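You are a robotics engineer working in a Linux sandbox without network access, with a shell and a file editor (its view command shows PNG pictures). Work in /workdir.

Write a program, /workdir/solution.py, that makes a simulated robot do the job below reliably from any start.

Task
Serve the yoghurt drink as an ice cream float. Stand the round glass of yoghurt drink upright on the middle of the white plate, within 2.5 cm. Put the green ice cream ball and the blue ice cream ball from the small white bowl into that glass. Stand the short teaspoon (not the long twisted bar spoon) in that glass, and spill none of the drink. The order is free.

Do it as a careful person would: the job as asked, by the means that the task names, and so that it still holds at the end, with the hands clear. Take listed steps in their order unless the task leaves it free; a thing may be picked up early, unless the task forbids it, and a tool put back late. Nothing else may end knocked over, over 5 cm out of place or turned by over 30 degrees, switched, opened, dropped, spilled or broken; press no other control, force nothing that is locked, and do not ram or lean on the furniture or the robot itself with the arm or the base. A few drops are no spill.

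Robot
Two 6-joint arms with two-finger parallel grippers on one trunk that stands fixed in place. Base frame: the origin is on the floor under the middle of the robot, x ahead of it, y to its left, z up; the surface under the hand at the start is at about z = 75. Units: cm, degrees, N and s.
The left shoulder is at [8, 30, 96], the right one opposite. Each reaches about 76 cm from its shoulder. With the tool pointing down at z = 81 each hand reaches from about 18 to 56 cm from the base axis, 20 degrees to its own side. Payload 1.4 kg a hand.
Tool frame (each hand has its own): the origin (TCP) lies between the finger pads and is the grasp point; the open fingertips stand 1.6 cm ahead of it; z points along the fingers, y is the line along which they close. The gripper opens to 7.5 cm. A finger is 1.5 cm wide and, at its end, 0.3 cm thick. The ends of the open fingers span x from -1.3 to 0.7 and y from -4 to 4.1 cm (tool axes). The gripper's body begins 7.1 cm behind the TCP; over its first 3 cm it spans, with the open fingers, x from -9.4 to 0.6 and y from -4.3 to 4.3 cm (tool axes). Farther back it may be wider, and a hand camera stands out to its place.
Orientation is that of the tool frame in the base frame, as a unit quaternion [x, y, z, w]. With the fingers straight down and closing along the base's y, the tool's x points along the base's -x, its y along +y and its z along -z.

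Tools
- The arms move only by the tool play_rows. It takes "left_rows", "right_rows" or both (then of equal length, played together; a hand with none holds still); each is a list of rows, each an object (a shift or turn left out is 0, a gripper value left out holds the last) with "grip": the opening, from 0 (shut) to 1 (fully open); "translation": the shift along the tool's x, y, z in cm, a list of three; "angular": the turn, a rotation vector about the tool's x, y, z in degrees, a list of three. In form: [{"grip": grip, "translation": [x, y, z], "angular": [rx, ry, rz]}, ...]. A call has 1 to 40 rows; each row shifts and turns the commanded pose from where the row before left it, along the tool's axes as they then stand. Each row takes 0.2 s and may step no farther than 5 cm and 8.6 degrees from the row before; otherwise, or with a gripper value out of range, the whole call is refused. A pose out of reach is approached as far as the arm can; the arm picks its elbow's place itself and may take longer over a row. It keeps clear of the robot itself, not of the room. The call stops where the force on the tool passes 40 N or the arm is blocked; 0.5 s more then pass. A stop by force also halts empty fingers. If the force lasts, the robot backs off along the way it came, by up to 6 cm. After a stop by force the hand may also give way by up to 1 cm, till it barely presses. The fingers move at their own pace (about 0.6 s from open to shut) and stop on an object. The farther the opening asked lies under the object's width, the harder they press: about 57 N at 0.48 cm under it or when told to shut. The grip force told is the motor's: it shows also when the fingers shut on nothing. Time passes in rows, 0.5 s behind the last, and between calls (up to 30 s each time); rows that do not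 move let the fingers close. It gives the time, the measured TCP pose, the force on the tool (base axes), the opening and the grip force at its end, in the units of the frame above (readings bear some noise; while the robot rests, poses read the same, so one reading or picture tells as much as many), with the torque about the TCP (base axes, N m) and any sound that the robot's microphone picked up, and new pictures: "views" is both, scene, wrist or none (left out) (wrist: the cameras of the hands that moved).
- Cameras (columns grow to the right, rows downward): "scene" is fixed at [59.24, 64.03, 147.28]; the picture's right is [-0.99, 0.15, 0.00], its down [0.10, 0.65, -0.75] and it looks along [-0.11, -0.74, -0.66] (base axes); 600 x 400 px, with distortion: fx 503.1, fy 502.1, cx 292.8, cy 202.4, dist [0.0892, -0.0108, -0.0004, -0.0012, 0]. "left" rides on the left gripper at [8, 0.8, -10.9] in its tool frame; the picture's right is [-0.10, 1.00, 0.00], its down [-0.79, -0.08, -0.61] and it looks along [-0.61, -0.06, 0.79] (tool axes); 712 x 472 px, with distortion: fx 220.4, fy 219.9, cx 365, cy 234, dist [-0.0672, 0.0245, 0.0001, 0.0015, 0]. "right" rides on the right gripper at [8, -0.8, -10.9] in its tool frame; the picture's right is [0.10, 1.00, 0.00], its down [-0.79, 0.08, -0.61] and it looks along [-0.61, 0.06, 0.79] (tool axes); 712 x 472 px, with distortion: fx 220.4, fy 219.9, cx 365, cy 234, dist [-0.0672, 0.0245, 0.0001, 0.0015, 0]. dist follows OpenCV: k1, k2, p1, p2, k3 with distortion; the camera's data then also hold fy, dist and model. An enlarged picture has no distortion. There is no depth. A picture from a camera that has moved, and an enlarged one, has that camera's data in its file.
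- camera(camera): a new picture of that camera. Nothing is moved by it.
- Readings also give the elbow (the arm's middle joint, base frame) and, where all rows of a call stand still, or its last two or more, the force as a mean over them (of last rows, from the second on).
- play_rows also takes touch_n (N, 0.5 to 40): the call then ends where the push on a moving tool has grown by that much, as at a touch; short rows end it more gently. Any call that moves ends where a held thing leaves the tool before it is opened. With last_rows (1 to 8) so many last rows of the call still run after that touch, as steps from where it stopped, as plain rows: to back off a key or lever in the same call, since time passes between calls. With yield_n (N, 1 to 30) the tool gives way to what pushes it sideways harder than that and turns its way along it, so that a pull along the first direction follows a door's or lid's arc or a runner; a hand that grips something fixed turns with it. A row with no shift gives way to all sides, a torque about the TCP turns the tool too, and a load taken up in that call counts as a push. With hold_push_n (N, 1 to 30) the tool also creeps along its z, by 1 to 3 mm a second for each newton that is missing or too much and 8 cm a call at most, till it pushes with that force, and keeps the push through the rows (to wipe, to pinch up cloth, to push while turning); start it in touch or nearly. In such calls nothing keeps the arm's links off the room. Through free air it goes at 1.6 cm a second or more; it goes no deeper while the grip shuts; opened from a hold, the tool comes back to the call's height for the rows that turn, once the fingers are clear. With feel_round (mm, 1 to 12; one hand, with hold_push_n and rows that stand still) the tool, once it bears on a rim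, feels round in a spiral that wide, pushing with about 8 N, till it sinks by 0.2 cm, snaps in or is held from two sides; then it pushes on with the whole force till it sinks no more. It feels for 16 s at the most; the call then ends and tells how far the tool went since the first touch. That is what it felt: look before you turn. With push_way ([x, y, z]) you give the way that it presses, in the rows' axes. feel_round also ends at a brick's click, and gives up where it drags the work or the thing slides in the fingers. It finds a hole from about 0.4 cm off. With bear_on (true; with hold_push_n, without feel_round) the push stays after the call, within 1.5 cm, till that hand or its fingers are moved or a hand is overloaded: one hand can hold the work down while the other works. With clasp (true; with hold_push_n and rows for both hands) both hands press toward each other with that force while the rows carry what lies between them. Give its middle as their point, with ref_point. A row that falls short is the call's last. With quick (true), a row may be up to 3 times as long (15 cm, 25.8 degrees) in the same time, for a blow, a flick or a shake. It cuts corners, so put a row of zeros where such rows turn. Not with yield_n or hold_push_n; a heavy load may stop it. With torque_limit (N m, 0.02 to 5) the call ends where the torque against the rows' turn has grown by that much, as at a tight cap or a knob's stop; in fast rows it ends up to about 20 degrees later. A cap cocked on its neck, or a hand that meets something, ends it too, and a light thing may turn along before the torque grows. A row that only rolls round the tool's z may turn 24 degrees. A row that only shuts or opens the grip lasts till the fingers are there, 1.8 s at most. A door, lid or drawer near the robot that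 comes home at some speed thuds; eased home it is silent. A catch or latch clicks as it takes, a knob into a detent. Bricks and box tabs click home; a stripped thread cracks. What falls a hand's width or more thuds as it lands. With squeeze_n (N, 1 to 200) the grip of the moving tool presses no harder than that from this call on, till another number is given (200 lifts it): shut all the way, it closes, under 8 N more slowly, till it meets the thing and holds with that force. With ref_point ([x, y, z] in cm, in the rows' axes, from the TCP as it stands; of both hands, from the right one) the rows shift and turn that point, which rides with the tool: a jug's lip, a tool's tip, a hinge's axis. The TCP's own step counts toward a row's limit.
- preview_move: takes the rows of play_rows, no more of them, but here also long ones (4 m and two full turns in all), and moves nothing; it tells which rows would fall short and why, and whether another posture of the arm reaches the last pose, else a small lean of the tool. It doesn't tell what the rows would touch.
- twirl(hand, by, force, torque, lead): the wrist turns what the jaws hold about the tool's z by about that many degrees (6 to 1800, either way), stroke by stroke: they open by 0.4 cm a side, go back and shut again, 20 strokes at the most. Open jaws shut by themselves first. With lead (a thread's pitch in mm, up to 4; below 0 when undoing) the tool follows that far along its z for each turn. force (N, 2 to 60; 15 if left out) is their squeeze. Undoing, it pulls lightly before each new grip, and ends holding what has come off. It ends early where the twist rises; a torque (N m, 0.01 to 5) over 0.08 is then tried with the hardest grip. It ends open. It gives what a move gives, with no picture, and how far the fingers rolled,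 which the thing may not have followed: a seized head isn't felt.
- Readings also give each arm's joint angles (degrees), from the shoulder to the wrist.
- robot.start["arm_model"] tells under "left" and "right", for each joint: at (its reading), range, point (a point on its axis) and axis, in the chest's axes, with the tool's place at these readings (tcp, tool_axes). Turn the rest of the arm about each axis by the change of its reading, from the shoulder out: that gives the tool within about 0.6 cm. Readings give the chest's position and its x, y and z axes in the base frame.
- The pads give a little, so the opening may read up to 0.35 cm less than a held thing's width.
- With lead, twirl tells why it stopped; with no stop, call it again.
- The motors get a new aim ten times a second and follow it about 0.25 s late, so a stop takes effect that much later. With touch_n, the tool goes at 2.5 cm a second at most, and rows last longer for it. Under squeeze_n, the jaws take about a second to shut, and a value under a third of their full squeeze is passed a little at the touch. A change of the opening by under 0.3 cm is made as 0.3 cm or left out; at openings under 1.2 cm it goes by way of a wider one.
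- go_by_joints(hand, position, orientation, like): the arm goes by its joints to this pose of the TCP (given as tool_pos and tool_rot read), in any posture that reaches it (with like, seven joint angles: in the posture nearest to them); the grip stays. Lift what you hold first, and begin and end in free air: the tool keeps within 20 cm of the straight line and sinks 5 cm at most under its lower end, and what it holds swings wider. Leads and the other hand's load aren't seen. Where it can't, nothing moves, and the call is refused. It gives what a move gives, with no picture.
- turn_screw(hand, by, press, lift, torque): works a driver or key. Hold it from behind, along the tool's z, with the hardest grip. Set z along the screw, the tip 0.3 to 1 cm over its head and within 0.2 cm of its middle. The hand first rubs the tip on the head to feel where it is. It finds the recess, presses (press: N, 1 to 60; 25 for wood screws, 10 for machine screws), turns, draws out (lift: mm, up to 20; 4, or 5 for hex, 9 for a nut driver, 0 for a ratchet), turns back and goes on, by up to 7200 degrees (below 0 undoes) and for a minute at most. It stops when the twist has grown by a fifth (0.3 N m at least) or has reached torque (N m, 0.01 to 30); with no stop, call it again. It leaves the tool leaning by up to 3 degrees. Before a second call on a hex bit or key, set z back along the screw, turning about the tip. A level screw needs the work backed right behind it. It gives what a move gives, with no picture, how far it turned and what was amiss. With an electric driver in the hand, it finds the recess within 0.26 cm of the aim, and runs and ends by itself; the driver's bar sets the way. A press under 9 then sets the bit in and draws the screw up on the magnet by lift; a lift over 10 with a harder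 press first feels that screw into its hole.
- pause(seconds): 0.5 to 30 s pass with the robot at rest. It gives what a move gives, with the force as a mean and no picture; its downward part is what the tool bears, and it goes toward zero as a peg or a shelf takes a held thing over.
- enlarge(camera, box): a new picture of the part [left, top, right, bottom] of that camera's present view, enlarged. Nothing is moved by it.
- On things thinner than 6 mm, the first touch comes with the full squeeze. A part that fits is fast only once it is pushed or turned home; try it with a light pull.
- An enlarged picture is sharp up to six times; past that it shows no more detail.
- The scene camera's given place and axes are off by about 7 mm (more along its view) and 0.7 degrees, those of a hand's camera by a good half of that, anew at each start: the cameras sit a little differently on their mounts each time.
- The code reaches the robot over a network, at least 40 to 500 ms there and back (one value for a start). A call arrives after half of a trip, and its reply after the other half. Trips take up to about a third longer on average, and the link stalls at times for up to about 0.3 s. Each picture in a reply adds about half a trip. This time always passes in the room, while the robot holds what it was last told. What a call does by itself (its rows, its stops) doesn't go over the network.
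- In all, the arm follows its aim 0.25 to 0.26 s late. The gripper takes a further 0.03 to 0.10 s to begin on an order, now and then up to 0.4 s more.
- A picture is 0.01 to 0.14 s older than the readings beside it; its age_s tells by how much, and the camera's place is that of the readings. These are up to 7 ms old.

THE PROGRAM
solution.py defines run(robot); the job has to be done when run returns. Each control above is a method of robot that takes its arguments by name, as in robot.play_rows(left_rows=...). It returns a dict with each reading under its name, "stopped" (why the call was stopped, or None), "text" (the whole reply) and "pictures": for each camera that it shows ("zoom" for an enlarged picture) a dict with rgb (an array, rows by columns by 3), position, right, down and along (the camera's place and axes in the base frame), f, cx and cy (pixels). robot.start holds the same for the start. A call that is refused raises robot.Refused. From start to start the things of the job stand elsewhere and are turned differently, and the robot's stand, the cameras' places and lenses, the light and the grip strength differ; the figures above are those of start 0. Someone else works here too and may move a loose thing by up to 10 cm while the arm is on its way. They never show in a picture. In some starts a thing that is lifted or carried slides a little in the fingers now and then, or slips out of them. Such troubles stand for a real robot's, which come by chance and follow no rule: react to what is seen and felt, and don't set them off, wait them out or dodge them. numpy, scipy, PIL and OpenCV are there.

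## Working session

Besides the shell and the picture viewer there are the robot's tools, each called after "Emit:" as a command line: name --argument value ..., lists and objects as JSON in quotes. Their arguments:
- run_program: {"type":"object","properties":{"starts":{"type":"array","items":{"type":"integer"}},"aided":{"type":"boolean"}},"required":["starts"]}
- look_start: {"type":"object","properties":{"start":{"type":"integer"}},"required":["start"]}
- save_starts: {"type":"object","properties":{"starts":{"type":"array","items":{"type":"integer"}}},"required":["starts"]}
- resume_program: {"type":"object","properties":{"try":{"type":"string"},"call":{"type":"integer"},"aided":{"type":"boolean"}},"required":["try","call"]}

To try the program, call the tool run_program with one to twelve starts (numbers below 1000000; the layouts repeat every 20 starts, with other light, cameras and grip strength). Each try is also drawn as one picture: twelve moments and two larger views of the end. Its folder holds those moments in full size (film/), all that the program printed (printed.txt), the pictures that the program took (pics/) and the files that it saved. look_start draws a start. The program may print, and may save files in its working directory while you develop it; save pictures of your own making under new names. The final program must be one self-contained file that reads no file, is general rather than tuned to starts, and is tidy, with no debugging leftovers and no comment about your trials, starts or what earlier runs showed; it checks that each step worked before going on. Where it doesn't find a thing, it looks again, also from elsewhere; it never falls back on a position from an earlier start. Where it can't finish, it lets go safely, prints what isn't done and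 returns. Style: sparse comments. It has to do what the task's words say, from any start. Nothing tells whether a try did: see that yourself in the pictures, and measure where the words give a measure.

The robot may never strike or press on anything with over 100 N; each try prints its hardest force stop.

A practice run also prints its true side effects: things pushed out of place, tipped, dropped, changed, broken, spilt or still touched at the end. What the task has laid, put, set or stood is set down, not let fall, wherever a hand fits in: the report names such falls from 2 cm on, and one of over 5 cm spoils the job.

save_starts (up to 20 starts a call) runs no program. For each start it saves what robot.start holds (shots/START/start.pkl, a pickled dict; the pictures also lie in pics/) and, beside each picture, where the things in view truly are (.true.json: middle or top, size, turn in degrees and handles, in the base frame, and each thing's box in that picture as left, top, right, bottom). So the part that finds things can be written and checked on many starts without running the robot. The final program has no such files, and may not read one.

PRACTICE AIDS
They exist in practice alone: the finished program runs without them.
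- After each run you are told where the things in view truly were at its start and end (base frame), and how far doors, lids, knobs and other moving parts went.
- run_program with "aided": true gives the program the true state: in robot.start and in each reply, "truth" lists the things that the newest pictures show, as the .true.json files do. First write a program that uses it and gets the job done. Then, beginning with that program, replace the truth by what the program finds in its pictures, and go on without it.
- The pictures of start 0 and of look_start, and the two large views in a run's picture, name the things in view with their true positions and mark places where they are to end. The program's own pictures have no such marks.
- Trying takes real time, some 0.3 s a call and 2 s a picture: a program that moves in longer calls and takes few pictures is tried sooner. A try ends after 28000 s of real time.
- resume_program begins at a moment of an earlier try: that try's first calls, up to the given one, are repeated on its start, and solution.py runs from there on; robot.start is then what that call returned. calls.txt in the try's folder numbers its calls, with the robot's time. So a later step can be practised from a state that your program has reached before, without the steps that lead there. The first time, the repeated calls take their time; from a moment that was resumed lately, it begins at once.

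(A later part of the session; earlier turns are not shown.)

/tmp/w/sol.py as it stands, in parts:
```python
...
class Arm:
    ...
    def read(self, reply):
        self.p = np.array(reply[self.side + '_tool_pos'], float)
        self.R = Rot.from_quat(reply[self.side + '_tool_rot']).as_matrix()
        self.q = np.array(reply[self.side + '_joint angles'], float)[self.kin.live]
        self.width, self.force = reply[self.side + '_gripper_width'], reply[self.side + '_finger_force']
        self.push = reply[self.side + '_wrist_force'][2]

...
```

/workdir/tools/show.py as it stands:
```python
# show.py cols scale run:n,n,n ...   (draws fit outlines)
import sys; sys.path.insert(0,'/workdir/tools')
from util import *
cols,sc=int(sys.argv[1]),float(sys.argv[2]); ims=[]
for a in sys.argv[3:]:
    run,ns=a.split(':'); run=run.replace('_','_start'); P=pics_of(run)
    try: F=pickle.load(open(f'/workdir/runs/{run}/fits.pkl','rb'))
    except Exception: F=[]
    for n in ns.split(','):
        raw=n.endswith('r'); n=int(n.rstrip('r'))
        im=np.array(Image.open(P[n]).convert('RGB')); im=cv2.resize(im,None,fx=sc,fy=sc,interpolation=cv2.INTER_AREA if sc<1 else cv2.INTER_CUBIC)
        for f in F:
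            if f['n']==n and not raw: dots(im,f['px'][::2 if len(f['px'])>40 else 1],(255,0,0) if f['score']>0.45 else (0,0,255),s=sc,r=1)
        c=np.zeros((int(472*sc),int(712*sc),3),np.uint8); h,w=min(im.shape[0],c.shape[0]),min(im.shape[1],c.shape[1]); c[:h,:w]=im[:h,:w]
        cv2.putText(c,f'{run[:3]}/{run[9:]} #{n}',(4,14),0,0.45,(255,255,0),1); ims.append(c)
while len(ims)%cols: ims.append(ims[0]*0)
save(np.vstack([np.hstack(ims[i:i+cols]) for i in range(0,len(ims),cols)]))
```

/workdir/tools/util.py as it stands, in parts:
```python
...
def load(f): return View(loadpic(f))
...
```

Emit:
run_program --starts '[0,1,2,6,8,11,17,18]' --aided true

```text
start 0: the program ran to its end; ended at 1757 s after 483 calls; force stops 0; side effects: none; picture: runs/063_start0/film.png
truly, at the start (base frame, cm): round glass middle [70.2, -5.9, 79.6], turned -90.0 degrees; side plate middle [34.6, 2.8, 76.0], turned 99.0 degrees; green ice cream ball middle [33.0, -26.0, 76.7], turned -90.0 degrees; blue ice cream ball middle [35.0, -22.0, 76.7], turned -90.0 degrees; teaspoon middle [36.2, 20.2, 75.7], turned 24.0 degrees; mug middle [42.0, 34.5, 79.7], turned 110.0 degrees; small bowl middle [34.0, -24.0, 77.3], turned -90.0 degrees; tall glass middle [44.0, 45.0, 82.5], turned -90.0 degrees; paper straw middle [42.3, 53.1, 85.8], turned -84.0 degrees; paper straw middle [43.5, 53.5, 85.8], turned -50.0 degrees; paper straw middle [44.3, 54.1, 85.8], turned -37.0 degrees; paper straw middle [44.7, 54.8, 85.8], turned -26.0 degrees; paper straw middle [39.5, 58.0, 85.8], turned 145.0 degrees; paper straw middle [45.0, 55.7, 85.8], turned -14.0 degrees; paper straw middle [40.2, 58.6, 85.8], turned 134.0 degrees; opened yoghurt bottle middle [56.5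, 25.0, 79.9], turned 80.0 degrees
truly, at the end (base frame, cm): round glass middle [34.3, 2.8, 80.2], turned -60.0 degrees; side plate middle [34.5, 2.7, 76.0], turned 99.0 degrees; green ice cream ball middle [33.0, -26.0, 76.7], turned -90.0 degrees; blue ice cream ball middle [35.0, -22.0, 76.7], turned -90.0 degrees; teaspoon middle [27.9, 5.1, 77.2], turned -65.0 degrees; glass top [34.3, 2.8, 76.0], turned -60.0 degrees; tall glass middle [44.0, 45.0, 82.5], turned -90.0 degrees; bar spoon middle [38.0, -50.0, 75.4], turned -90.0 degrees; mug middle [42.0, 34.5, 79.7], turned 110.0 degrees; milk carton middle [58.5, 55.0, 86.6], turned -78.0 degrees; small bowl middle [34.0, -24.0, 77.3], turned -90.0 degrees; window handle middle [9.6, -79.9, 128.7], turned to 0.0 degrees (shut 0.0, open 90.0)
truly, parts that move: syrup pump slides from 0 (shut) to 13 (open) mm: -0 at the start, -0 to -0 on the way, -0 at the end; cold key of the frother slides from 0 (shut) to 2 (open) mm: -0 at the start, -0 to -0 on the way, -0 at the end; kitchen scale tare button slides from 0 (shut) to 2 (open) mm: -0 at the start, -0 to -0 on the way, -0 at the end; hot key of the frother slides from 0 (shut) to 2 (open) mm: -0 at the start, -0 to -0 on the way, -0 at the end; window handle turns from 0 (shut) to 90 (open) degrees: 0 at the start, 0 to 0 on the way, 0 at the end
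the glass is not there yet: the right arm halted: stopped in row 8 (right hand): the held thing left the tool; the commanded pose is now the measured one
the teaspoon is not there yet: TEST drop, lost its load
the teaspoon is not there yet: TEST drop, lost its load
trying again: the teaspoon is not where it was
trying again: the teaspoon is out of reach
trying again: the teaspoon is not where it was
trying again: the teaspoon is not where it was
trying again: the teaspoon is not where it was
trying again: the teaspoon is out of reach
trying again: the teaspoon is not where it was
trying again: the teaspoon is not where it was
not done: the teaspoon is not seen in the glass
[483 1757s] spent {'play_rows': (298, 2416), 'camera': (178, 571), 'pause': (1, 27), 'enlarge': (6, 15)} 4506

start 1: the program ran to its end; ended at 1428 s after 481 calls; force stops 0; side effects: milk tipped; milk was pushed out of place; picture: runs/063_start1/film.png
truly, at the start (base frame, cm): round glass middle [70.2, -10.9, 79.6], turned -90.0 degrees; side plate middle [39.3, -7.4, 76.0], turned 88.0 degrees; green ice cream ball middle [33.0, -31.0, 76.7], turned -90.0 degrees; blue ice cream ball middle [35.0, -27.0, 76.7], turned -90.0 degrees; teaspoon middle [40.9, 9.7, 75.7], turned -74.0 degrees; glass top [70.2, -10.9, 75.4], turned -90.0 degrees; mug middle [42.0, 29.5, 79.7], turned 110.0 degrees; paper straw middle [42.3, 48.1, 85.8], turned -84.0 degrees; tall glass middle [44.0, 40.0, 82.5], turned -90.0 degrees; paper straw middle [43.5, 48.5, 85.8], turned -50.0 degrees; paper straw middle [44.3, 49.1, 85.8], turned -37.0 degrees; small bowl middle [34.0, -29.0, 77.3], turned -90.0 degrees; paper straw middle [44.7, 49.8, 85.8], turned -26.0 degrees; paper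 straw middle [39.5, 53.0, 85.8], turned 145.0 degrees; paper straw middle [45.0, 50.7, 85.8], turned -14.0 degrees; paper straw middle [40.2, 53.6, 85.8], turned 134.0 degrees
truly, at the end (base frame, cm): round glass middle [40.2, -7.1, 80.2], turned -72.0 degrees; side plate middle [39.3, -7.4, 76.0], turned 88.0 degrees; green ice cream ball middle [33.0, -31.0, 76.7], turned -90.0 degrees; blue ice cream ball middle [35.0, -27.0, 76.7], turned -90.0 degrees; teaspoon middle [40.8, -7.7, 82.0], turned 132.0 degrees; paper straw middle [39.5, 53.0, 85.8], turned 145.0 degrees; paper straw middle [40.2, 53.6, 85.8], turned 134.0 degrees; paper straw middle [42.3, 48.1, 85.8], turned -84.0 degrees; paper straw middle [43.5, 48.5, 85.8], turned -50.0 degrees; paper straw middle [44.2, 53.2, 85.8], turned 48.0 degrees; paper straw middle [44.3, 49.1, 85.8], turned -37.0 degrees; paper straw middle [44.7, 49.8, 85.8], turned -26.0 degrees; paper straw middle [45.0, 50.7, 85.8], turned -14.0 degrees; pint glass middle [42.0, 51.1, 82.5], turned -90.0 degrees; bar spoon middle [38.0, -55.0, 75.4], turned -90.0 degrees; tall glass middle [44.0, 40.0, 82.5], turned -90.0 degrees
truly, parts that move: syrup pump slides from 0 (shut) to 13 (open) mm: -0 at the start, -0 to -0 on the way, -0 at the end; window handle turns from 0 (shut) to 90 (open) degrees: 0 at the start, 0 to 0 on the way, 0 at the end; blender speed dial turns from 0 (shut) to 120 (open) degrees: 0 at the start, 0 to 0 on the way, 0 at the end
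the teaspoon is not there yet: TEST drop, lost its load
trying again: the teaspoon was missed
trying again: the teaspoon is out of reach
trying again: the teaspoon is out of reach
trying again: the teaspoon was missed
the teaspoon is not there yet: TEST drop, lost its load
[481 1428s] spent {'play_rows': (337, 2005), 'camera': (137, 304), 'enlarge': (7, 16)} 3457

start 2: the program ran to its end; ended at 2124 s after 535 calls; force stops 0; side effects: milk tipped; milk was pushed out of place; picture: runs/063_start2/film.png
truly, at the start (base frame, cm): round glass middle [70.2, -5.9, 79.6], turned -90.0 degrees; side plate middle [26.8, -4.8, 76.0], turned -89.0 degrees; green ice cream ball middle [33.0, -26.0, 76.7], turned -90.0 degrees; blue ice cream ball middle [35.0, -22.0, 76.7], turned -90.0 degrees; teaspoon middle [42.2, 17.7, 75.7], turned 167.0 degrees; glass top [70.2, -5.9, 75.4], turned -90.0 degrees; mug middle [42.0, 34.5, 79.7], turned 110.0 degrees; small bowl middle [34.0, -24.0, 77.3], turned -90.0 degrees; tall glass middle [44.0, 45.0, 82.5], turned -90.0 degrees; paper straw middle [42.3, 53.1, 85.8], turned -84.0 degrees; paper straw middle [43.5, 53.5, 85.8], turned -50.0 degrees; paper straw middle [44.3, 54.1, 85.8], turned -37.0 degrees; paper straw middle [44.7, 54.8, 85.8], turned -26.0 degrees; paper straw middle [39.5, 58.0, 85.8], turned 145.0 degrees; paper straw middle [45.0, 55.7, 85.8], turned -14.0 degrees; paper straw middle [40.2, 58.6, 85.8], turned 134.0 degrees
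truly, at the end (base frame, cm): round glass middle [25.5, -5.8, 80.2], turned -40.0 degrees; side plate middle [26.8, -4.8, 76.0], turned -89.0 degrees; green ice cream ball middle [33.0, -26.0, 76.7], turned -90.0 degrees; blue ice cream ball middle [35.0, -22.0, 76.7], turned -90.0 degrees; teaspoon middle [25.6, -6.6, 82.0], turned 96.0 degrees; glass top [25.5, -5.8, 76.0], turned -40.0 degrees; paper straw middle [40.4, 54.4, 85.5], turned -88.0 degrees; paper straw middle [40.2, 56.0, 85.3], turned -136.0 degrees; paper straw middle [41.8, 53.1, 85.8], turned -109.0 degrees; paper straw middle [41.2, 54.8, 85.2], turned -93.0 degrees; paper straw middle [40.8, 56.9, 85.2], turned 155.0 degrees; paper straw middle [42.7, 53.2, 85.8], turned -118.0 degrees; paper straw middle [43.7, 54.0, 85.6], turned -101.0 degrees; paper straw middle [43.7, 54.9, 85.4], turned -82.0 degrees; pint glass middle [42.0, 56.1, 82.5], turned -90.0 degrees; tall glass middle [44.0, 45.0, 82.5], turned -90.0 degrees
truly, parts that move: syrup pump slides from 0 (shut) to 13 (open) mm: -0 at the start, -0 to -0 on the way, -0 at the end; cold key of the frother slides from 0 (shut) to 2 (open) mm: -0 at the start, -0 to -0 on the way, -0 at the end; window handle turns from 0 (shut) to 90 (open) degrees: 0 at the start, 0 to 0 on the way, 0 at the end; kitchen scale tare button slides from 0 (shut) to 2 (open) mm: -0 at the start, -0 to -0 on the way, -0 at the end; hot key of the frother slides from 0 (shut) to 2 (open) mm: -0 at the start, -0 to -0 on the way, -0 at the end; blender speed dial turns from 0 (shut) to 120 (open) degrees: 0 at the start, 0 to 0 on the way, 0 at the end
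trying again: the teaspoon is not where it was
the teaspoon is not there yet: TEST drop, lost its load
the teaspoon is not there yet: TEST drop, lost its load
trying again: the teaspoon is not where it was
trying again: the teaspoon is not where it was
trying again: the teaspoon is out of reach
trying again: the teaspoon is out of reach
trying again: the teaspoon is out of reach
trying again: the teaspoon is out of reach
not done: the teaspoon is not seen in the glass
[535 2124s] spent {'play_rows': (345, 2659), 'camera': (181, 515), 'enlarge': (9, 28)} 4675

start 6: the program ran to its end; ended at 1713 s after 382 calls; force stops 0; side effects: none; picture: runs/063_start6/film.png
truly, at the start (base frame, cm): round glass middle [70.2, 4.1, 79.6], turned -90.0 degrees; side plate middle [25.7, 3.1, 76.0], turned -83.0 degrees; green ice cream ball middle [33.0, -16.0, 76.7], turned -90.0 degrees; blue ice cream ball middle [35.0, -12.0, 76.7], turned -90.0 degrees; teaspoon middle [36.7, 25.5, 75.7], turned 106.0 degrees; glass top [70.2, 4.1, 75.4], turned -90.0 degrees; small bowl middle [34.0, -14.0, 77.3], turned -90.0 degrees; mug middle [42.0, 44.5, 79.7], turned 110.0 degrees; opened yoghurt bottle middle [56.5, 35.0, 79.9], turned 80.0 degrees; crumpled foil lid middle [60.1, 28.2, 75.3], turned -38.0 degrees; bar spoon middle [38.0, -40.0, 75.4], turned -90.0 degrees
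truly, at the end (base frame, cm): round glass middle [26.1, 2.9, 80.2], turned -152.0 degrees; side plate middle [25.7, 3.1, 76.0], turned -83.0 degrees; green ice cream ball middle [33.0, -16.0, 76.7], turned -90.0 degrees; blue ice cream ball middle [35.0, -12.0, 76.7], turned -90.0 degrees; teaspoon middle [20.3, 1.0, 77.1], turned 73.0 degrees; glass top [26.1, 2.9, 76.0], turned -152.0 degrees; tall glass middle [44.0, 55.0, 82.5], turned -90.0 degrees; mug middle [42.0, 44.5, 79.7], turned 110.0 degrees; bar spoon middle [38.0, -40.0, 75.4], turned -90.0 degrees; pint glass middle [41.9, 66.1, 82.5], turned -90.0 degrees; window handle middle [9.6, -69.9, 128.7], turned to 0.0 degrees (shut 0.0, open 90.0); milk carton middle [58.5, 65.0, 86.6], turned -78.0 degrees; opened yoghurt bottle middle [56.5, 35.0, 79.9], turned 80.0 degrees
truly, parts that move: window handle turns from 0 (shut) to 90 (open) degrees: 0 at the start, 0 to 0 on the way, 0 at the end; kitchen scale tare button slides from 0 (shut) to 2 (open) mm: -0 at the start, -0 to -0 on the way, -0 at the end; syrup pump slides from 0 (shut) to 13 (open) mm: -0 at the start, -0 to -0 on the way, -0 at the end
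the teaspoon is not there yet: TEST drop, lost its load
trying again: the teaspoon is out of reach
trying again: the teaspoon is out of reach
trying again: the teaspoon is out of reach
trying again: the teaspoon is out of reach
trying again: the teaspoon is out of reach
trying again: the teaspoon is out of reach
trying again: the teaspoon is out of reach
trying again: the teaspoon is out of reach
trying again: the teaspoon is out of reach
not done: the teaspoon is not seen in the glass
[382 1712s] spent {'play_rows': (212, 2104), 'camera': (167, 621), 'enlarge': (3, 10)} 4336

start 8: the program ran to its end; ended at 1967 s after 465 calls; force stops 0; side effects: milk tipped; milk was pushed out of place; small spoon was dropped, not set down; picture: runs/063_start8/film.png
truly, at the start (base frame, cm): round glass middle [70.2, -15.9, 79.6], turned -90.0 degrees; side plate middle [31.1, -16.3, 76.0], turned 92.0 degrees; green ice cream ball middle [33.0, -36.0, 76.7], turned -90.0 degrees; blue ice cream ball middle [35.0, -32.0, 76.7], turned -90.0 degrees; teaspoon middle [29.4, 15.6, 75.7], turned -85.0 degrees; glass top [70.2, -15.9, 75.4], turned -90.0 degrees; paper straw middle [42.3, 43.1, 85.8], turned -84.0 degrees; paper straw middle [43.5, 43.5, 85.8], turned -50.0 degrees; paper straw middle [44.2, 44.1, 85.8], turned -37.0 degrees; paper straw middle [39.5, 48.0, 85.8], turned 145.0 degrees; tall glass middle [44.0, 35.0, 82.5], turned -90.0 degrees; paper straw middle [44.7, 44.8, 85.8], turned -26.0 degrees; paper straw middle [40.2, 48.6, 85.8], turned 134.0 degrees; paper straw middle [45.0, 45.7, 85.8], turned -14.0 degrees; small bowl middle [34.0, -34.0, 77.3], turned -90.0 degrees; mug middle [42.0, 24.5, 79.7], turned 110.0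 degrees
truly, at the end (base frame, cm): round glass middle [31.0, -16.2, 80.2], turned -47.0 degrees; side plate middle [31.1, -16.3, 76.0], turned 92.0 degrees; green ice cream ball middle [33.0, -36.0, 76.7], turned -90.0 degrees; blue ice cream ball middle [35.0, -32.0, 76.7], turned -90.0 degrees; teaspoon middle [24.8, -18.9, 77.1], turned 69.0 degrees; glass top [31.0, -16.2, 76.0], turned -47.0 degrees; paper straw middle [40.7, 47.5, 85.3], turned 90.0 degrees; paper straw middle [40.9, 44.0, 85.5], turned -160.0 degrees; paper straw middle [41.1, 44.6, 85.3], turned -160.0 degrees; paper straw middle [44.1, 44.6, 85.6], turned 22.0 degrees; pint glass middle [41.9, 46.1, 82.5], turned -90.0 degrees; small bowl middle [34.0, -34.0, 77.3], turned -90.0 degrees; bar spoon middle [38.0, -60.0, 75.4], turned -90.0 degrees; tall glass middle [44.0, 35.0, 82.5], turned -90.0 degrees; kitchen scale middle [47.5, 59.5, 75.9], turned -90.0 degrees; milk carton middle [54.6, 59.6, 80.2], turned 60.0 degrees
truly, parts that move: kitchen scale tare button slides from 0 (shut) to 2 (open) mm: -0 at the start, -0 to -0 on the way, -0 at the end; blender speed dial turns from 0 (shut) to 120 (open) degrees: 0 at the start, 0 to 0 on the way, 0 at the end; syrup pump slides from 0 (shut) to 13 (open) mm: -0 at the start, -0 to -0 on the way, -0 at the end
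trying again: the teaspoon is not where it was
the teaspoon is not there yet: TEST drop, lost its load
trying again: the teaspoon is out of reach
trying again: the teaspoon is out of reach
trying again: the left hand met something
trying again: the teaspoon is out of reach
trying again: the teaspoon is out of reach
trying again: the teaspoon is out of reach
trying again: the teaspoon is out of reach
trying again: the teaspoon is out of reach
not done: the teaspoon is not seen in the glass
[465 1967s] spent {'play_rows': (283, 2528), 'camera': (179, 538), 'enlarge': (3, 7)} 4749

start 11: the program ran to its end; ended at 676 s after 283 calls; force stops 0; side effects: none; picture: runs/063_start11/film.png
truly, at the start (base frame, cm): round glass middle [70.2, -10.9, 79.6], turned -90.0 degrees; side plate middle [34.0, -10.0, 76.0], turned -90.0 degrees; green ice cream ball middle [33.0, -31.0, 76.7], turned -90.0 degrees; blue ice cream ball middle [35.0, -27.0, 76.7], turned -90.0 degrees; teaspoon middle [21.8, -1.6, 75.7], turned -85.0 degrees; glass top [70.2, -10.9, 75.4], turned -90.0 degrees; small bowl middle [34.0, -29.0, 77.3], turned -90.0 degrees; mug middle [42.0, 29.5, 79.7], turned 110.0 degrees; paper straw middle [42.3, 48.1, 85.8], turned -84.0 degrees; tall glass middle [44.0, 40.0, 82.5], turned -90.0 degrees; paper straw middle [43.5, 48.5, 85.8], turned -50.0 degrees; paper straw middle [44.3, 49.1, 85.8], turned -37.0 degrees; paper straw middle [44.7, 49.8, 85.8], turned -26.0 degrees; paper straw middle [39.5, 53.0, 85.8], turned 145.0 degrees; paper straw middle [45.0, 50.7, 85.8], turned -14.0 degrees; paper straw middle [40.2, 53.6, 85.8], turned 134.0 degrees
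truly, at the end (base frame, cm): round glass middle [34.3, -8.0, 80.2], turned -53.0 degrees; side plate middle [33.9, -9.8, 76.0], turned -88.0 degrees; green ice cream ball middle [33.0, -31.0, 76.7], turned -90.0 degrees; blue ice cream ball middle [35.0, -27.0, 76.7], turned -90.0 degrees; teaspoon middle [33.1, -6.4, 82.6], turned -53.0 degrees; glass top [34.3, -8.0, 76.0], turned -53.0 degrees; bar spoon middle [38.0, -55.0, 75.4], turned -90.0 degrees; tall glass middle [44.0, 40.0, 82.5], turned -90.0 degrees; small bowl middle [34.0, -29.0, 77.3], turned -90.0 degrees; mug middle [42.0, 29.5, 79.7], turned 110.0 degrees; milk carton middle [58.5, 50.0, 86.6], turned -78.0 degrees
truly, parts that move: syrup pump slides from 0 (shut) to 13 (open) mm: -0 at the start, -0 to -0 on the way, -0 at the end; kitchen scale tare button slides from 0 (shut) to 2 (open) mm: -0 at the start, -0 to -0 on the way, -0 at the end; cold key of the frother slides from 0 (shut) to 2 (open) mm: -0 at the start, -0 to -0 on the way, -0 at the end
the teaspoon is not there yet: the right arm halted: stopped in row 5 (right hand): the held thing left the tool; the commanded pose is now the measured one
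the teaspoon is not there yet: TEST drop, lost its load
the teaspoon is not there yet: TEST drop, lost its load
the teaspoon is not there yet: the right hand lost its load
[283 676s] spent {'play_rows': (204, 1117), 'camera': (71, 143), 'pause': (1, 2), 'enlarge': (7, 15)} 1688

start 17: the program ran to its end; ended at 1022 s after 301 calls; force stops 0; side effects: none; picture: runs/063_start17/film.png
truly, at the start (base frame, cm): round glass middle [70.2, 4.1, 79.6], turned -90.0 degrees; side plate middle [31.0, 3.1, 76.0], turned 80.0 degrees; green ice cream ball middle [33.0, -16.0, 76.7], turned -90.0 degrees; blue ice cream ball middle [35.0, -12.0, 76.7], turned -90.0 degrees; teaspoon middle [31.3, 25.1, 75.7], turned -70.0 degrees; glass top [70.2, 4.1, 75.4], turned -90.0 degrees; bar spoon middle [38.0, -40.0, 75.4], turned -90.0 degrees; small bowl middle [34.0, -14.0, 77.3], turned -90.0 degrees; crumpled foil lid middle [67.1, -21.1, 75.4], turned -88.0 degrees; sealed ice cream pouch middle [72.2, -35.0, 76.3]; coaster middle [65.5, -50.5, 75.3], turned -70.0 degrees; squeezed yoghurt bottle middle [78.2, -18.8, 76.9], turned 170.0 degrees; mug middle [42.0, 44.5, 79.7], turned 110.0 degrees; coaster middle [77.5, -50.5, 75.3], turned -90.0 degrees
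truly, at the end (base frame, cm): round glass middle [31.4, 3.0, 80.2], turned -129.0 degrees; side plate middle [31.0, 3.1, 76.0], turned 80.0 degrees; green ice cream ball middle [33.0, -16.0, 76.7], turned -90.0 degrees; blue ice cream ball middle [35.0, -12.0, 76.7], turned -90.0 degrees; teaspoon middle [37.7, 4.1, 77.2], turned 141.0 degrees; glass top [31.4, 3.0, 76.0], turned -129.0 degrees; tall glass middle [44.0, 55.0, 82.5], turned -90.0 degrees; mug middle [42.0, 44.5, 79.7], turned 110.0 degrees; pint glass middle [41.9, 66.1, 82.5], turned -90.0 degrees; bar spoon middle [38.0, -40.0, 75.4], turned -90.0 degrees; milk carton middle [58.5, 65.0, 86.6], turned -78.0 degrees; opened yoghurt bottle middle [56.5, 35.0, 79.9], turned 80.0 degrees
truly, parts that move: window handle turns from 0 (shut) to 90 (open) degrees: 0 at the start, 0 to 0 on the way, 0 at the end; cold key of the frother slides from 0 (shut) to 2 (open) mm: -0 at the start, -0 to -0 on the way, -0 at the end; syrup pump slides from 0 (shut) to 13 (open) mm: -0 at the start, -0 to -0 on the way, -0 at the end; kitchen scale tare button slides from 0 (shut) to 2 (open) mm: -0 at the start, -0 to -0 on the way, -0 at the end
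the teaspoon is not there yet: TEST drop, lost its load
the teaspoon is not there yet: TEST drop, lost its load
trying again: the teaspoon is not where it was
trying again: the teaspoon was not found
trying again: the teaspoon was not found
trying again: the teaspoon was not found
not done: the teaspoon is not seen in the glass
[301 1022s] spent {'play_rows': (173, 1295), 'camera': (113, 349), 'enlarge': (15, 31)} 2643

start 18: the program ran to its end; ended at 1336 s after 359 calls; force stops 0; side effects: none; picture: runs/063_start18/film.png
truly, at the start (base frame, cm): round glass middle [70.2, -5.9, 79.6], turned -90.0 degrees; side plate middle [34.0, -5.0, 76.0], turned -90.0 degrees; green ice cream ball middle [33.0, -26.0, 76.7], turned -90.0 degrees; blue ice cream ball middle [35.0, -22.0, 76.7], turned -90.0 degrees; teaspoon middle [44.1, 17.1, 75.7], turned -156.0 degrees; glass top [70.2, -5.9, 75.4], turned -90.0 degrees; mug middle [42.0, 34.5, 79.7], turned 110.0 degrees; small bowl middle [34.0, -24.0, 77.3], turned -90.0 degrees; tall glass middle [44.0, 45.0, 82.5], turned -90.0 degrees; paper straw middle [42.3, 53.1, 85.8], turned -84.0 degrees; paper straw middle [43.5, 53.5, 85.8], turned -50.0 degrees; paper straw middle [44.3, 54.1, 85.8], turned -37.0 degrees; paper straw middle [44.7, 54.8, 85.8], turned -26.0 degrees; paper straw middle [39.5, 58.0, 85.8], turned 145.0 degrees; paper straw middle [45.0, 55.7, 85.8], turned -14.0 degrees; paper straw middle [40.2, 58.6, 85.8], turned 134.0 degrees
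truly, at the end (base frame, cm): round glass middle [33.7, -5.1, 80.2], turned -58.0 degrees; side plate middle [34.0, -5.0, 76.0], turned -90.0 degrees; green ice cream ball middle [33.0, -26.0, 76.7], turned -90.0 degrees; blue ice cream ball middle [35.0, -22.0, 76.7], turned -90.0 degrees; teaspoon middle [14.5, -14.3, 75.7], turned -89.0 degrees; glass top [33.7, -5.1, 76.0], turned -58.0 degrees; bar spoon middle [38.0, -50.0, 75.4], turned -90.0 degrees; mug middle [42.0, 34.5, 79.7], turned 110.0 degrees; small bowl middle [34.0, -24.0, 77.3], turned -90.0 degrees; milk carton middle [58.5, 55.0, 86.6], turned -78.0 degrees
truly, parts that move: syrup pump slides from 0 (shut) to 13 (open) mm: -0 at the start, -0 to -0 on the way, -0 at the end; window handle turns from 0 (shut) to 90 (open) degrees: 0 at the start, 0 to 0 on the way, 0 at the end; kitchen scale tare button slides from 0 (shut) to 2 (open) mm: -0 at the start, -0 to -0 on the way, -0 at the end
the teaspoon is not there yet: TEST drop, lost its load
trying again: the teaspoon is not where it was
trying again: the teaspoon is not where it was
trying again: the teaspoon is not where it was
trying again: the teaspoon was not found
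trying again: the teaspoon was not found
not done: the teaspoon is not seen in the glass
[359 1336s] spent {'play_rows': (229, 1730), 'camera': (121, 367), 'enlarge': (9, 20)} 3237
```

```bash
cd /workdir; cp bak/v12_final_a.py solution.py; for s in 1 2 8; do echo "== $s"; grep -n "TEST\|trouble\|spoon plan" runs/063_start$s/moves.txt | cut -c1-120; done
```

```text
== 1
92:[74 159s] spoon plan left (2.2, -1, 0, -1, 0, False)
128:[108 213s] spoon plan left (2.2, -3.9, 25, 1, 0, True)
144:[121 239s] trouble TEST drop, lost its load
174:[139 282s] spoon plan right (2.2, -5.5, 24, 1, -11, False)
189:[150 301s] trouble the teaspoon was missed
260:[205 549s] trouble the teaspoon is out of reach
327:[259 823s] trouble the teaspoon is out of reach
406:[321 1122s] spoon plan right (2.2, -5.5, 24, 1, 0, False)
422:[333 1140s] trouble the teaspoon was missed
437:[344 1176s] spoon plan right (2.2, -5.5, 24, 1, 11, False)
470:[374 1229s] spoon plan right (2.2, -3.9, 25, 1, 0, True)
487:[388 1257s] trouble TEST drop, lost its load
519:[408 1307s] spoon plan left (2.2, -5.5, -24, -1, 11, False)
552:[438 1356s] spoon plan left (2.2, -3.9, 25, 1, 0, True)
== 2
76:[60 131s] spoon plan left (2.2, -1, 0, 1, 0, False)
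110:[92 201s] spoon plan left (2.2, -3.9, 25, 1, 0, True)
114:[94 205s] trouble the teaspoon is not where it was
121:[101 234s] spoon plan left (2.2, -3.9, 25, 1, 0, True)
138:[115 266s] trouble TEST drop, lost its load
167:[133 316s] spoon plan right (2.2, -5.5, -24, -1, 0, False)
171:[135 329s] spoon plan right (2.2, -3.9, 24, 1, 0, False)
175:[137 341s] spoon plan right (2.2, -3.9, -24, -1, 0, False)
208:[167 404s] spoon plan right (2.2, -3.9, 25, 1, 0, True)
225:[181 437s] trouble TEST drop, lost its load
254:[199 482s] spoon plan left (2.2, -5.5, -12, -1, 0, False)
285:[227 542s] spoon plan left (2.2, -3.9, 25, 1, 0, True)
412:[322 920s] trouble the teaspoon is not where it was
488:[381 1246s] trouble the teaspoon is not where it was
548:[426 1517s] trouble the teaspoon is out of reach
614:[477 1806s] trouble the teaspoon is out of reach
681:[529 2094s] trouble the teaspoon is out of reach
685:[533 2113s] trouble the teaspoon is out of reach
== 8
72:[56 103s] spoon plan left (2.2, -3.9, 25, 1, 0, True)
76:[58 107s] trouble the teaspoon is not where it was
83:[65 127s] spoon plan left (2.2, -1, 24, -1, -11, False)
113:[93 175s] spoon plan left (2.2, -3.9, 25, 1, 0, True)
130:[107 206s] trouble TEST drop, lost its load
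156:[123 241s] trouble the teaspoon is out of reach
167:[131 281s] trouble the teaspoon is out of reach
227:[175 500s] trouble the left hand met something
307:[239 808s] spoon plan right (1.0, -1, 0, -1, -18, False)
308:[239 808s] trouble the teaspoon is out of reach
379:[295 1088s] trouble the teaspoon is out of reach
452:[352 1391s] trouble the teaspoon is out of reach
528:[411 1684s] spoon plan right (1.0, -1, 0, -1, -18, False)
529:[411 1684s] trouble the teaspoon is out of reach
598:[463 1959s] trouble the teaspoon is out of reach
```

Emit:
run_program --starts '[184]'

```text
start 184: the program ran to its end; ended at 355 s after 175 calls; force stops 0; side effects: none; picture: runs/064_start184/film.png
truly, at the start (base frame, cm): round glass middle [70.2, -5.9, 79.6], turned -90.0 degrees; side plate middle [44.4, -6.0, 76.0], turned 84.0 degrees; green ice cream ball middle [33.0, -26.0, 76.7], turned -90.0 degrees; blue ice cream ball middle [35.0, -22.0, 76.7], turned -90.0 degrees; teaspoon middle [25.3, 13.3, 75.7], turned -161.0 degrees; mug middle [42.0, 34.5, 79.7], turned 110.0 degrees; small bowl middle [34.0, -24.0, 77.3], turned -90.0 degrees; tall glass middle [44.0, 45.0, 82.5], turned -90.0 degrees; paper straw middle [42.3, 53.1, 85.8], turned -84.0 degrees; paper straw middle [43.5, 53.5, 85.8], turned -50.0 degrees; paper straw middle [44.3, 54.1, 85.8], turned -37.0 degrees; paper straw middle [44.7, 54.8, 85.8], turned -26.0 degrees; paper straw middle [39.5, 58.0, 85.8], turned 145.0 degrees; paper straw middle [45.0, 55.7, 85.8], turned -14.0 degrees; paper straw middle [40.2, 58.6, 85.8], turned 134.0 degrees; paper straw middle [44.8, 57.1, 85.8], turned 15.0 degrees
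truly, at the end (base frame, cm): round glass middle [44.4, -5.9, 80.2], turned -89.0 degrees; side plate middle [44.4, -6.0, 76.0], turned 84.0 degrees; green ice cream ball middle [46.4, -5.0, 78.6], turned -111.0 degrees; blue ice cream ball middle [45.9, -7.7, 78.6], turned -71.0 degrees; teaspoon middle [45.3, -6.2, 81.9], turned 160.0 degrees; glass top [44.4, -5.9, 76.0], turned -89.0 degrees; paper straw middle [39.5, 58.0, 85.8], turned 145.0 degrees; paper straw middle [40.2, 58.6, 85.8], turned 134.0 degrees; paper straw middle [42.3, 53.1, 85.8], turned -84.0 degrees; paper straw middle [43.5, 53.5, 85.8], turned -50.0 degrees; paper straw middle [44.3, 54.1, 85.8], turned -37.0 degrees; paper straw middle [44.7, 54.8, 85.8], turned -26.0 degrees; paper straw middle [44.2, 58.2, 85.8], turned 48.0 degrees; pint glass middle [42.0, 56.1, 82.5], turned -90.0 degrees; bar spoon middle [38.0, -50.0, 75.4], turned -90.0 degrees; tall glass middle [44.0, 45.0, 82.5], turned -90.0 degrees
truly, parts that move: syrup pump slides from 0 (shut) to 13 (open) mm: -0 at the start, -0 to -0 on the way, -0 at the end; window handle turns from 0 (shut) to 90 (open) degrees: 0 at the start, 0 to 0 on the way, 0 at the end; kitchen scale tare button slides from 0 (shut) to 2 (open) mm: -0 at the start, -0 to -0 on the way, -0 at the end
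the teaspoon is not there yet: the left arm halted: stopped in row 2 (left hand): the held thing left the tool; the commanded pose is now the measured one
```

```bash
cd /workdir; cat > /tmp/m5.py <<'EOF'
import re,sys,numpy as np
for run in sys.argv[1:]:
    print('==',run); L=open(f'runs/{run}/moves.txt').read().split('\n'); last=''
    for l in L:
        m=re.match(r'\s+\. (\d+) (\w) n=(\d+) p=\[(.*?)\] lag=\[(.*?)\]',l)
        if m:
            p=np.array(m.group(4).split(),float)
            if p[0]>38 and p[1]>24: print('  ',m.group(1),m.group(2),p.round(0),np.array(m.group(5).split(),float).round(1))
EOF
python3 /tmp/m5.py 063_start1 063_start2 063_start8; grep -h "guess spoon" runs/063_start1/moves.txt | awk '$5=="True" || $5=="False"' | awk '$6>0.52' | cut -c1-70 | head -20
```

```text
== 063_start1
   202 l [ 42.  51. 102.] [-0.2 -0.1  0.2]
   204 l [49. 63. 94.] [-0.2 -0.2  0.4]
   206 l [44. 59. 94.] [0.2 0.  0.3]
   240 l [ 39.  33. 103.] [-0.2 -0.  -0.1]
   242 l [ 42.  50. 102.] [-0.3 -0.4  0. ]
   244 l [44. 60. 94.] [ 0.3 -0.1  0.2]
   258 l [49. 64. 94.] [ 0.1 -0.2  0.4]
   260 l [44. 60. 94.] [-0.1 -0.3  0.4]
   262 l [50. 64. 93.] [-0.1 -0.1 -0.5]
   303 l [ 39.  33. 103.] [-0.3  0.   0.1]
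   305 l [ 43.  51. 102.] [-0.2 -0.3  0.3]
   307 l [43. 59. 94.] [-0.3 -0.2  0.7]
== 063_start2
   311 l [ 45.  51. 102.] [-0.6  0.1  0.1]
   313 l [51. 50. 94.] [-0.5  0.1  0.3]
   315 l [ 48.  50. 100.] [-0.3  0.  -0.6]
   317 l [51. 51. 94.] [-0.5  0.4  0.4]
   319 l [57. 54. 93.] [-0.9  0.2 -0.8]
   321 l [57. 53. 87.] [-0.   0.2  0.5]
   323 l [52. 51. 93.] [-0.2 -0.1 -1. ]
   367 l [ 50.  51. 102.] [-0.4  0.2  0. ]
   369 l [50. 60. 94.] [-0.2 -0.1  0.3]
   373 l [ 42.  53. 102.] [-0.5  0.  -0. ]
   419 l [ 50.  51. 102.] [0.3 0.6 0.2]
   421 l [ 42.  53. 101.] [-0.4  0.  -0.6]
   423 l [39. 64. 94.] [-0.4 -0.2  0.5]
   425 l [46. 71. 93.] [-0.2 -0.  -0.1]
   427 l [39. 65. 93.] [-0.1  0.1 -0.6]
   429 l [44. 60. 94.] [-0.  0.  0.]
   468 l [ 51.  51. 102.] [0.5 0.7 0.1]
   470 l [49. 61. 94.] [0.  0.1 0.7]
   472 l [ 42.  54. 101.] [-0.2  0.2 -0.8]
   474 l [52. 61. 94.] [0.1 0.  0.4]
   476 l [52. 64. 93.] [-0.  -0.  -0.9]
   478 l [46. 60. 94.] [-0.1 -0.1  0.2]
   480 l [53. 57. 94.] [0.  0.4 0.4]
   520 l [ 51.  51. 102.] [0.8 1.  0.3]
   522 l [48. 61. 92.] [ 0.1  0.2 -1.3]
   524 l [ 42.  54. 101.] [-0.3  0.6 -0.7]
   526 l [52. 60. 94.] [-0.2  0.2  0.1]
   528 l [52. 64. 94.] [0.1 0.1 0.6]
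   530 l [46. 60. 94.] [-0.2  0.1  0.1]
   532 l [46. 74. 93.] [-0.3 -0.  -0.2]
== 063_start8
   172 l [ 45.  45. 102.] [-0.4 -0.1  0.1]
   174 l [43. 54. 97.] [1.6 0.5 3.1]
   175 l [44. 54. 97.] [ 0.2 -0.1  0.2]
   219 l [ 48.  46. 102.] [-0.4 -0.2  0.2]
   283 l [ 45.  45. 102.] [-0.5 -0.1  0.1]
   333 l [ 45.  45. 102.] [-0.5 -0.1  0.1]
   351 l [49. 58. 94.] [-0.  -0.3  0.6]
   355 l [48. 53. 94.] [-0.4  0.   0.5]
[54 82s] guess spoon False 0.57 [40.6 10.8] d=[-0.3  1.1]
[56 92s] guess spoon False 0.63 [29.4 43.2] d=[-11.5  33.5]
[65 128s] guess spoon False 0.61 [40.6 11. ] d=[-0.3  1.3]
[166 372s] guess spoon False 0.63 [29.  42.2] d=[-8.5 56.4]
[171 385s] guess spoon True 0.53 [ 36.  -46.4] d=[ -1.5 -32.2]
[179 424s] guess spoon True 0.53 [17.2 27.8] d=[-20.3  42. ]
[189 476s] guess spoon True 0.55 [61.6 21.6] d=[24.1 35.8]
[216 608s] guess spoon False 0.65 [29.4 43.2] d=[-8.1 57.4]
[239 718s] guess spoon True 0.55 [61.6 21.6] d=[24.1 35.8]
[279 916s] guess spoon False 0.63 [29.6 42.2] d=[-7.9 56.4]
[299 1005s] guess spoon True 0.59 [ 16.4 -46.2] d=[-21.1 -32. ]
[302 1021s] guess spoon True 0.55 [61.6 21.6] d=[24.1 35.8]
```

```bash
cd /workdir; for s in 0 6 17 18; do echo "== $s"; grep "TEST\|trouble\|spoon plan\|fit spoon" runs/063_start$s/moves.txt | awk '/TEST/{n++} n>0' | sed -e 's/  */ /g' -e 's/tcp.*//' | cut -c1-110 | head -24; done
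```

```text
== 0
[142 281s] trouble TEST drop, lost its load
[153 300s] fit spoon [32.61 -2.82 76.42] 120 score 0.52 d=[0.31 0.48 1.52] 1 
[155 311s] fit spoon [32.78 -3.19 75.9 ] 120 score 0.55 d=[0.48 0.11 1. ] 1 
[157 321s] fit spoon [32.96 -3.08 75.94] 120 score 0.45 d=[0.66 0.22 1.04] 1 
[159 334s] fit spoon [32.59 -3.22 75.92] 120 score 0.52 d=[0.29 0.08 1.02] 1 
[161 343s] fit spoon [36.26 2. 75.73] 114 score 0.35 d=[3.96 5.3 0.83] -5 
[187 486s] fit spoon [15.49 -3.65 75. ] 84 score 0.29 d=[-16.81 -0.35 0.1 ] -35 
[189 498s] fit spoon [ 15.44 -34.38 75. ] -84 score 0.32 d=[-16.86 -31.08 0.1 ] 157 
[196 528s] fit spoon [32.09 -3.96 75.59] 122 score 0.38 d=[-0.21 -0.66 0.69] 4 
[196 528s] spoon plan right (2.2, -5.5, -24, -1, 0, False)
[198 534s] fit spoon [32.33 -4.08 75.64] 122 score 0.47 d=[ 0.03 -0.78 0.74] 4 
[222 570s] fit spoon [25.96 -4.59 75. ] 108 score 0.67 d=[ 0.26 -1.89 0.4 ] -7 
[226 584s] fit spoon [25.71 -3.34 75. ] 113 score 0.76 d=[ 0.01 -0.64 0.4 ] -2 
[226 584s] spoon plan right (2.2, -3.9, 20, 1, 0, True)
[228 588s] fit spoon [25.79 -3.01 75. ] 112 score 0.73 d=[ 0.09 -0.31 0.4 ] -3 
[239 613s] trouble TEST drop, lost its load
[250 631s] fit spoon [28. 3.93 76.05] -72 score 0.68 d=[ 0.1 -1.17 0.95] -7 
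[257 654s] fit spoon [28.21 5.45 76.19] -67 score 0.35 d=[0.31 0.35 1.09] -2 
[257 654s] trouble the teaspoon is not where it was
[260 660s] fit spoon [33.59 -1.86 76.32] 138 score 0.56 d=[ 5.69 -6.96 1.22] -157 
[262 667s] trouble the teaspoon is out of reach
[264 673s] fit spoon [33.56 -1.43 76.06] 138 score 0.37 d=[ 5.66 -6.53 0.96] -157 
[266 686s] fit spoon [27.97 5.61 76.11] -72 score 0.61 d=[0.07 0.51 1.01] -7 
[268 694s] fit spoon [28.02 5.58 76.32] -72 score 0.56 d=[0.12 0.48 1.22] -7 
== 6
[74 144s] trouble TEST drop, lost its load
[85 165s] fit spoon [20.11 1.08 76.84] 72 score 0.58 d=[-0.19 0.08 1.94] -1 
[87 173s] trouble the teaspoon is out of reach
[89 179s] fit spoon [20.17 0.78 77.08] 78 score 0.5 d=[-0.13 -0.22 2.18] 5 
[91 190s] fit spoon [20.05 1.01 76.81] 72 score 0.64 d=[-0.25 0.01 1.91] -1 
[93 197s] trouble the teaspoon is out of reach
[95 203s] fit spoon [20.3 0.62 76.89] 72 score 0.51 d=[ 0. -0.38 1.99] -1 
[97 216s] fit spoon [20.46 0.98 76.61] 72 score 0.65 d=[ 0.16 -0.02 1.71] -1 
[99 224s] fit spoon [19.89 0.83 76.82] 78 score 0.45 d=[-0.41 -0.17 1.92] 5 
[101 230s] fit spoon [20.27 0.9 76.47] 72 score 0.48 d=[-0.03 -0.1 1.57] -1 
[103 241s] fit spoon [20. 0.82 76.86] 78 score 0.47 d=[-0.3 -0.18 1.96] 5 
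[129 384s] fit spoon [15.3 52.01 75. ] -84 score 0.32 d=[-5. 51.01 0.1 ] -157 
[134 407s] trouble the teaspoon is out of reach
[136 413s] fit spoon [20.05 0.96 77. ] 78 score 0.49 d=[-0.25 -0.04 2.1 ] 5 
[138 426s] fit spoon [20.16 1.06 76.83] 72 score 0.63 d=[-0.14 0.06 1.93] -1 
[140 434s] fit spoon [20.05 0.59 76.88] 72 score 0.49 d=[-0.25 -0.41 1.98] -1 
[142 441s] fit spoon [20.48 1.02 76.66] 72 score 0.46 d=[0.18 0.02 1.76] -1 
[144 452s] fit spoon [19.96 0.95 77.05] 78 score 0.47 d=[-0.34 -0.05 2.15] 5 
[170 599s] fit spoon [15.33 51.83 75. ] -84 score 0.32 d=[-4.97 50.83 0.1 ] -157 
[175 624s] trouble the teaspoon is out of reach
[177 630s] fit spoon [20.19 0.85 77.11] 78 score 0.47 d=[-0.11 -0.15 2.21] 5 
[179 643s] fit spoon [19.9 1.17 77.12] 78 score 0.63 d=[-0.4 0.17 2.22] 5 
[181 652s] fit spoon [20.09 0.56 76.89] 72 score 0.51 d=[-0.21 -0.44 1.99] -1 
[183 659s] fit spoon [20.43 1.1 76.56] 72 score 0.49 d=[0.13 0.1 1.66] -1 
== 17
[72 135s] trouble TEST drop, lost its load
[83 153s] fit spoon [34.4 9.17 76.45] 120 score 0.65 d=[-1.1 -1.43 2.15] -4 
[87 164s] fit spoon [35.27 9.3 76.46] 118 score 0.55 d=[-0.23 -1.3 2.16] -6 
[87 164s] spoon plan left (2.2, 4.8, -24, 1, 0, False)
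[89 171s] fit spoon [35.47 8.75 76.46] 122 score 0.55 d=[-0.03 -1.85 2.16] -2 
[111 204s] fit spoon [44.15 20.55 75. ] 84 score 0.81 d=[ 0.75 -1.55 0.3 ] -2 
[115 215s] fit spoon [42.65 20.67 75. ] 86 score 0.73 d=[-0.75 -1.43 0.3 ] 0 
[115 215s] spoon plan left (2.2, -3.9, 25, 1, 0, True)
[117 218s] fit spoon [42.72 20.87 75. ] 86 score 0.73 d=[-0.68 -1.23 0.3 ] 0 
[131 242s] trouble TEST drop, lost its load
[142 257s] fit spoon [37.61 1.56 77.08] 132 score 0.4 d=[-0.09 -2.54 2.28] -9 
[144 269s] fit spoon [37.02 2.15 77.02] 132 score 0.34 d=[-0.68 -1.95 2.22] -9 
[146 283s] fit spoon [37.05 2.44 76.82] 138 score 0.49 d=[-0.65 -1.66 2.02] -3 
[148 296s] fit spoon [37.08 3.04 76.74] 138 score 0.39 d=[-0.62 -1.06 1.94] -3 
[179 448s] fit spoon [38.56 2.68 77.04] 136 score 0.39 d=[ 0.86 -1.42 2.24] -6 
[179 448s] spoon plan right (2.2, -5.5, -24, -1, 0, False)
[181 454s] fit spoon [38.47 2.88 76.69] 140 score 0.35 d=[ 0.77 -1.22 1.89] -2 
[181 454s] trouble the teaspoon is not where it was
[184 462s] fit spoon [34.02 3.2 76.83] -132 score 0.26 d=[-3.68 -0.9 2.03] 87 
[186 475s] fit spoon [37.97 3.26 76.87] 138 score 0.4 d=[ 0.27 -0.84 2.07] -3 
[188 487s] fit spoon [34.1 2.65 76.85] -138 score 0.23 d=[-3.6 -1.45 2.05] 81 
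[190 496s] fit spoon [37.04 4.38 77.06] 138 score 0.32 d=[-0.66 0.28 2.26] -3 
[214 632s] fit spoon [15.4 11.53 75. ] -84 score 0.35 d=[-22.3 7.43 0.2 ] 135 
[214 632s] trouble the teaspoon was not found
== 18
[104 190s] trouble TEST drop, lost its load
[115 207s] fit spoon [ 29.26 -10.87 77.44] 108 score 0.6 d=[-0.84 -0.97 1.94] -4 
[122 234s] fit spoon [30.17 -9.52 77.31] 110 score 0.63 d=[0.07 0.38 1.81] -2 
[122 234s] spoon plan right (1.0, -1, 12, 1, -11, False)
[124 238s] fit spoon [30.23 -9.17 77.38] 114 score 0.53 d=[0.13 0.73 1.88] 2 
[147 278s] fit spoon [23.42 -8.89 75. ] -90 score 0.86 d=[0.12 1.71 0.3 ] -1 
[151 290s] fit spoon [22.55 -9.39 75. ] -90 score 0.84 d=[-0.75 1.21 0.3 ] -1 
[151 290s] spoon plan right (2.2, -1, 0, 1, 0, False)
[156 309s] fit spoon [ 22.05 -11.39 75. ] -88 score 0.74 d=[-1.25 -0.79 0.3 ] 2 
[156 309s] spoon plan left (2.2, 1.5, 0, -1, 0, False)
[158 314s] fit spoon [ 22.42 -11.52 75. ] -88 score 0.69 d=[-0.88 -0.92 0.3 ] 2 
[158 314s] spoon plan left (2.2, 1.5, -12, -1, -11, False)
[160 318s] fit spoon [21.62 -9.94 75. ] -89 score 0.04 d=[6.92 4.36 0.2 ] 0 
[160 318s] trouble the teaspoon is not where it was
[166 338s] fit spoon [ 33.67 -17.77 75. ] 0 score 0.28 d=[19.17 -3.47 0.4 ] 89 
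[168 350s] fit spoon [29.43 -1.73 76.53] -78 score 0.28 d=[14.93 12.57 1.93] 11 
[170 366s] fit spoon [ 37.13 -19.28 75. ] 138 score 0.35 d=[22.63 -4.98 0.4 ] -133 
[196 505s] fit spoon [18.33 13.34 75. ] 84 score 0.28 d=[ 3.83 27.64 0.4 ] 173 
[198 520s] fit spoon [25.94 -2.97 77.27] 60 score 0.3 d=[11.44 11.33 2.67] 149 
[200 533s] fit spoon [ 15.33 -50.29 75. ] 84 score 0.38 d=[ 0.83 -35.99 0.4 ] 173 
[202 544s] fit spoon [ 11.35 -55.96 75. ] -138 score 0.48 d=[ -3.15 -41.66 0.4 ] -49 
[207 567s] fit spoon [ 10.23 -52.21 75. ] 84 score 0.09 d=[ -4.27 -37.91 0.4 ] 173 
[209 580s] fit spoon [ 6.1 -57.59 75. ] -118 score 0.08 d=[ -8.4 -43.29 0.4 ] -29 
[209 580s] trouble the teaspoon is not where it was
```

```bash
cd /workdir; python3 tools/show.py 3 0.75 063_0:196,257,260 063_17:142,146,181 063_2:300 063_6:89 063_8:121 2>&1 | tail -3; for s in 1 2 8; do grep "fit spoon" runs/063_start$s/moves.txt | sed -e 's/\[ */[/g' -e 's/  */ /g' | awk '{y=$6+0; if (y>38) print}' | cut -c1-60 | awk '{print $(NF-3),$(NF-2),$(NF-1),$NF, $5,$6}' >/dev/null; done; python3 - <<'EOF'
import pickle,numpy as np
for s in (0,1,2,6,8,17,18):
    F=pickle.load(open(f'/workdir/runs/063_start{s}/fits.pkl','rb'))
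    print(s,[(f['n'],int(f['foot'][0]),int(f['foot'][1]),round(f['score'],2)) for f in F if f['name']=='spoon' and f['score']>0.42 and np.hypot(*(f['foot'][:2]-f['truth']['spoon']['centre'][:2]))>4])
EOF
grep -n "spoon in\|handle" runs/063_start2/moves.txt | head
```

```text
0 [(260, 33, -1, 0.56), (307, 33, -1, 0.55), (397, 15, 4, 0.57), (444, 33, -1, 0.55)]
1 [(203, 46, 61, 0.6), (243, 46, 62, 0.6), (261, 56, 70, 0.45), (263, 58, 69, 0.46), (306, 45, 61, 0.59)]
2 [(312, 57, 52, 0.42), (314, 56, 48, 0.44), (316, 57, 53, 0.49), (326, 26, -17, 0.52), (361, 12, 59, 0.44), (422, 43, 69, 0.5), (428, 46, 62, 0.44), (432, 18, -2, 0.44), (434, 18, -1, 0.45), (469, 53, 64, 0.44), (471, 51, 63, 0.48), (473, 59, 65, 0.43), (479, 58, 59, 0.49), (521, 53, 64, 0.42), (523, 51, 63, 0.56), (531, 45, 73, 0.57)]
6 []
8 [(163, 11, -55, 0.45), (210, 11, -55, 0.47), (271, 11, -55, 0.46), (284, 46, 56, 0.53), (334, 46, 56, 0.54), (338, 11, -55, 0.47), (354, 51, 54, 0.46), (389, 11, -55, 0.46), (443, 11, -55, 0.49)]
17 []
18 [(202, 11, -55, 0.48), (243, 11, -54, 0.44), (256, 5, -57, 0.45)]
142:[118 269s] handle 0.01
148:[121 276s] handle 0.01
154:[124 283s] handle 0.02
229:[184 440s] handle 0.01
235:[187 446s] handle 0.01
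241:[190 451s] handle 0.01
324:[257 607s] spoon in [-0.13  0.01  0.22]
335:[267 628s] handle 0.05
341:[270 635s] handle 0.01
347:[273 642s] handle 0.08
```

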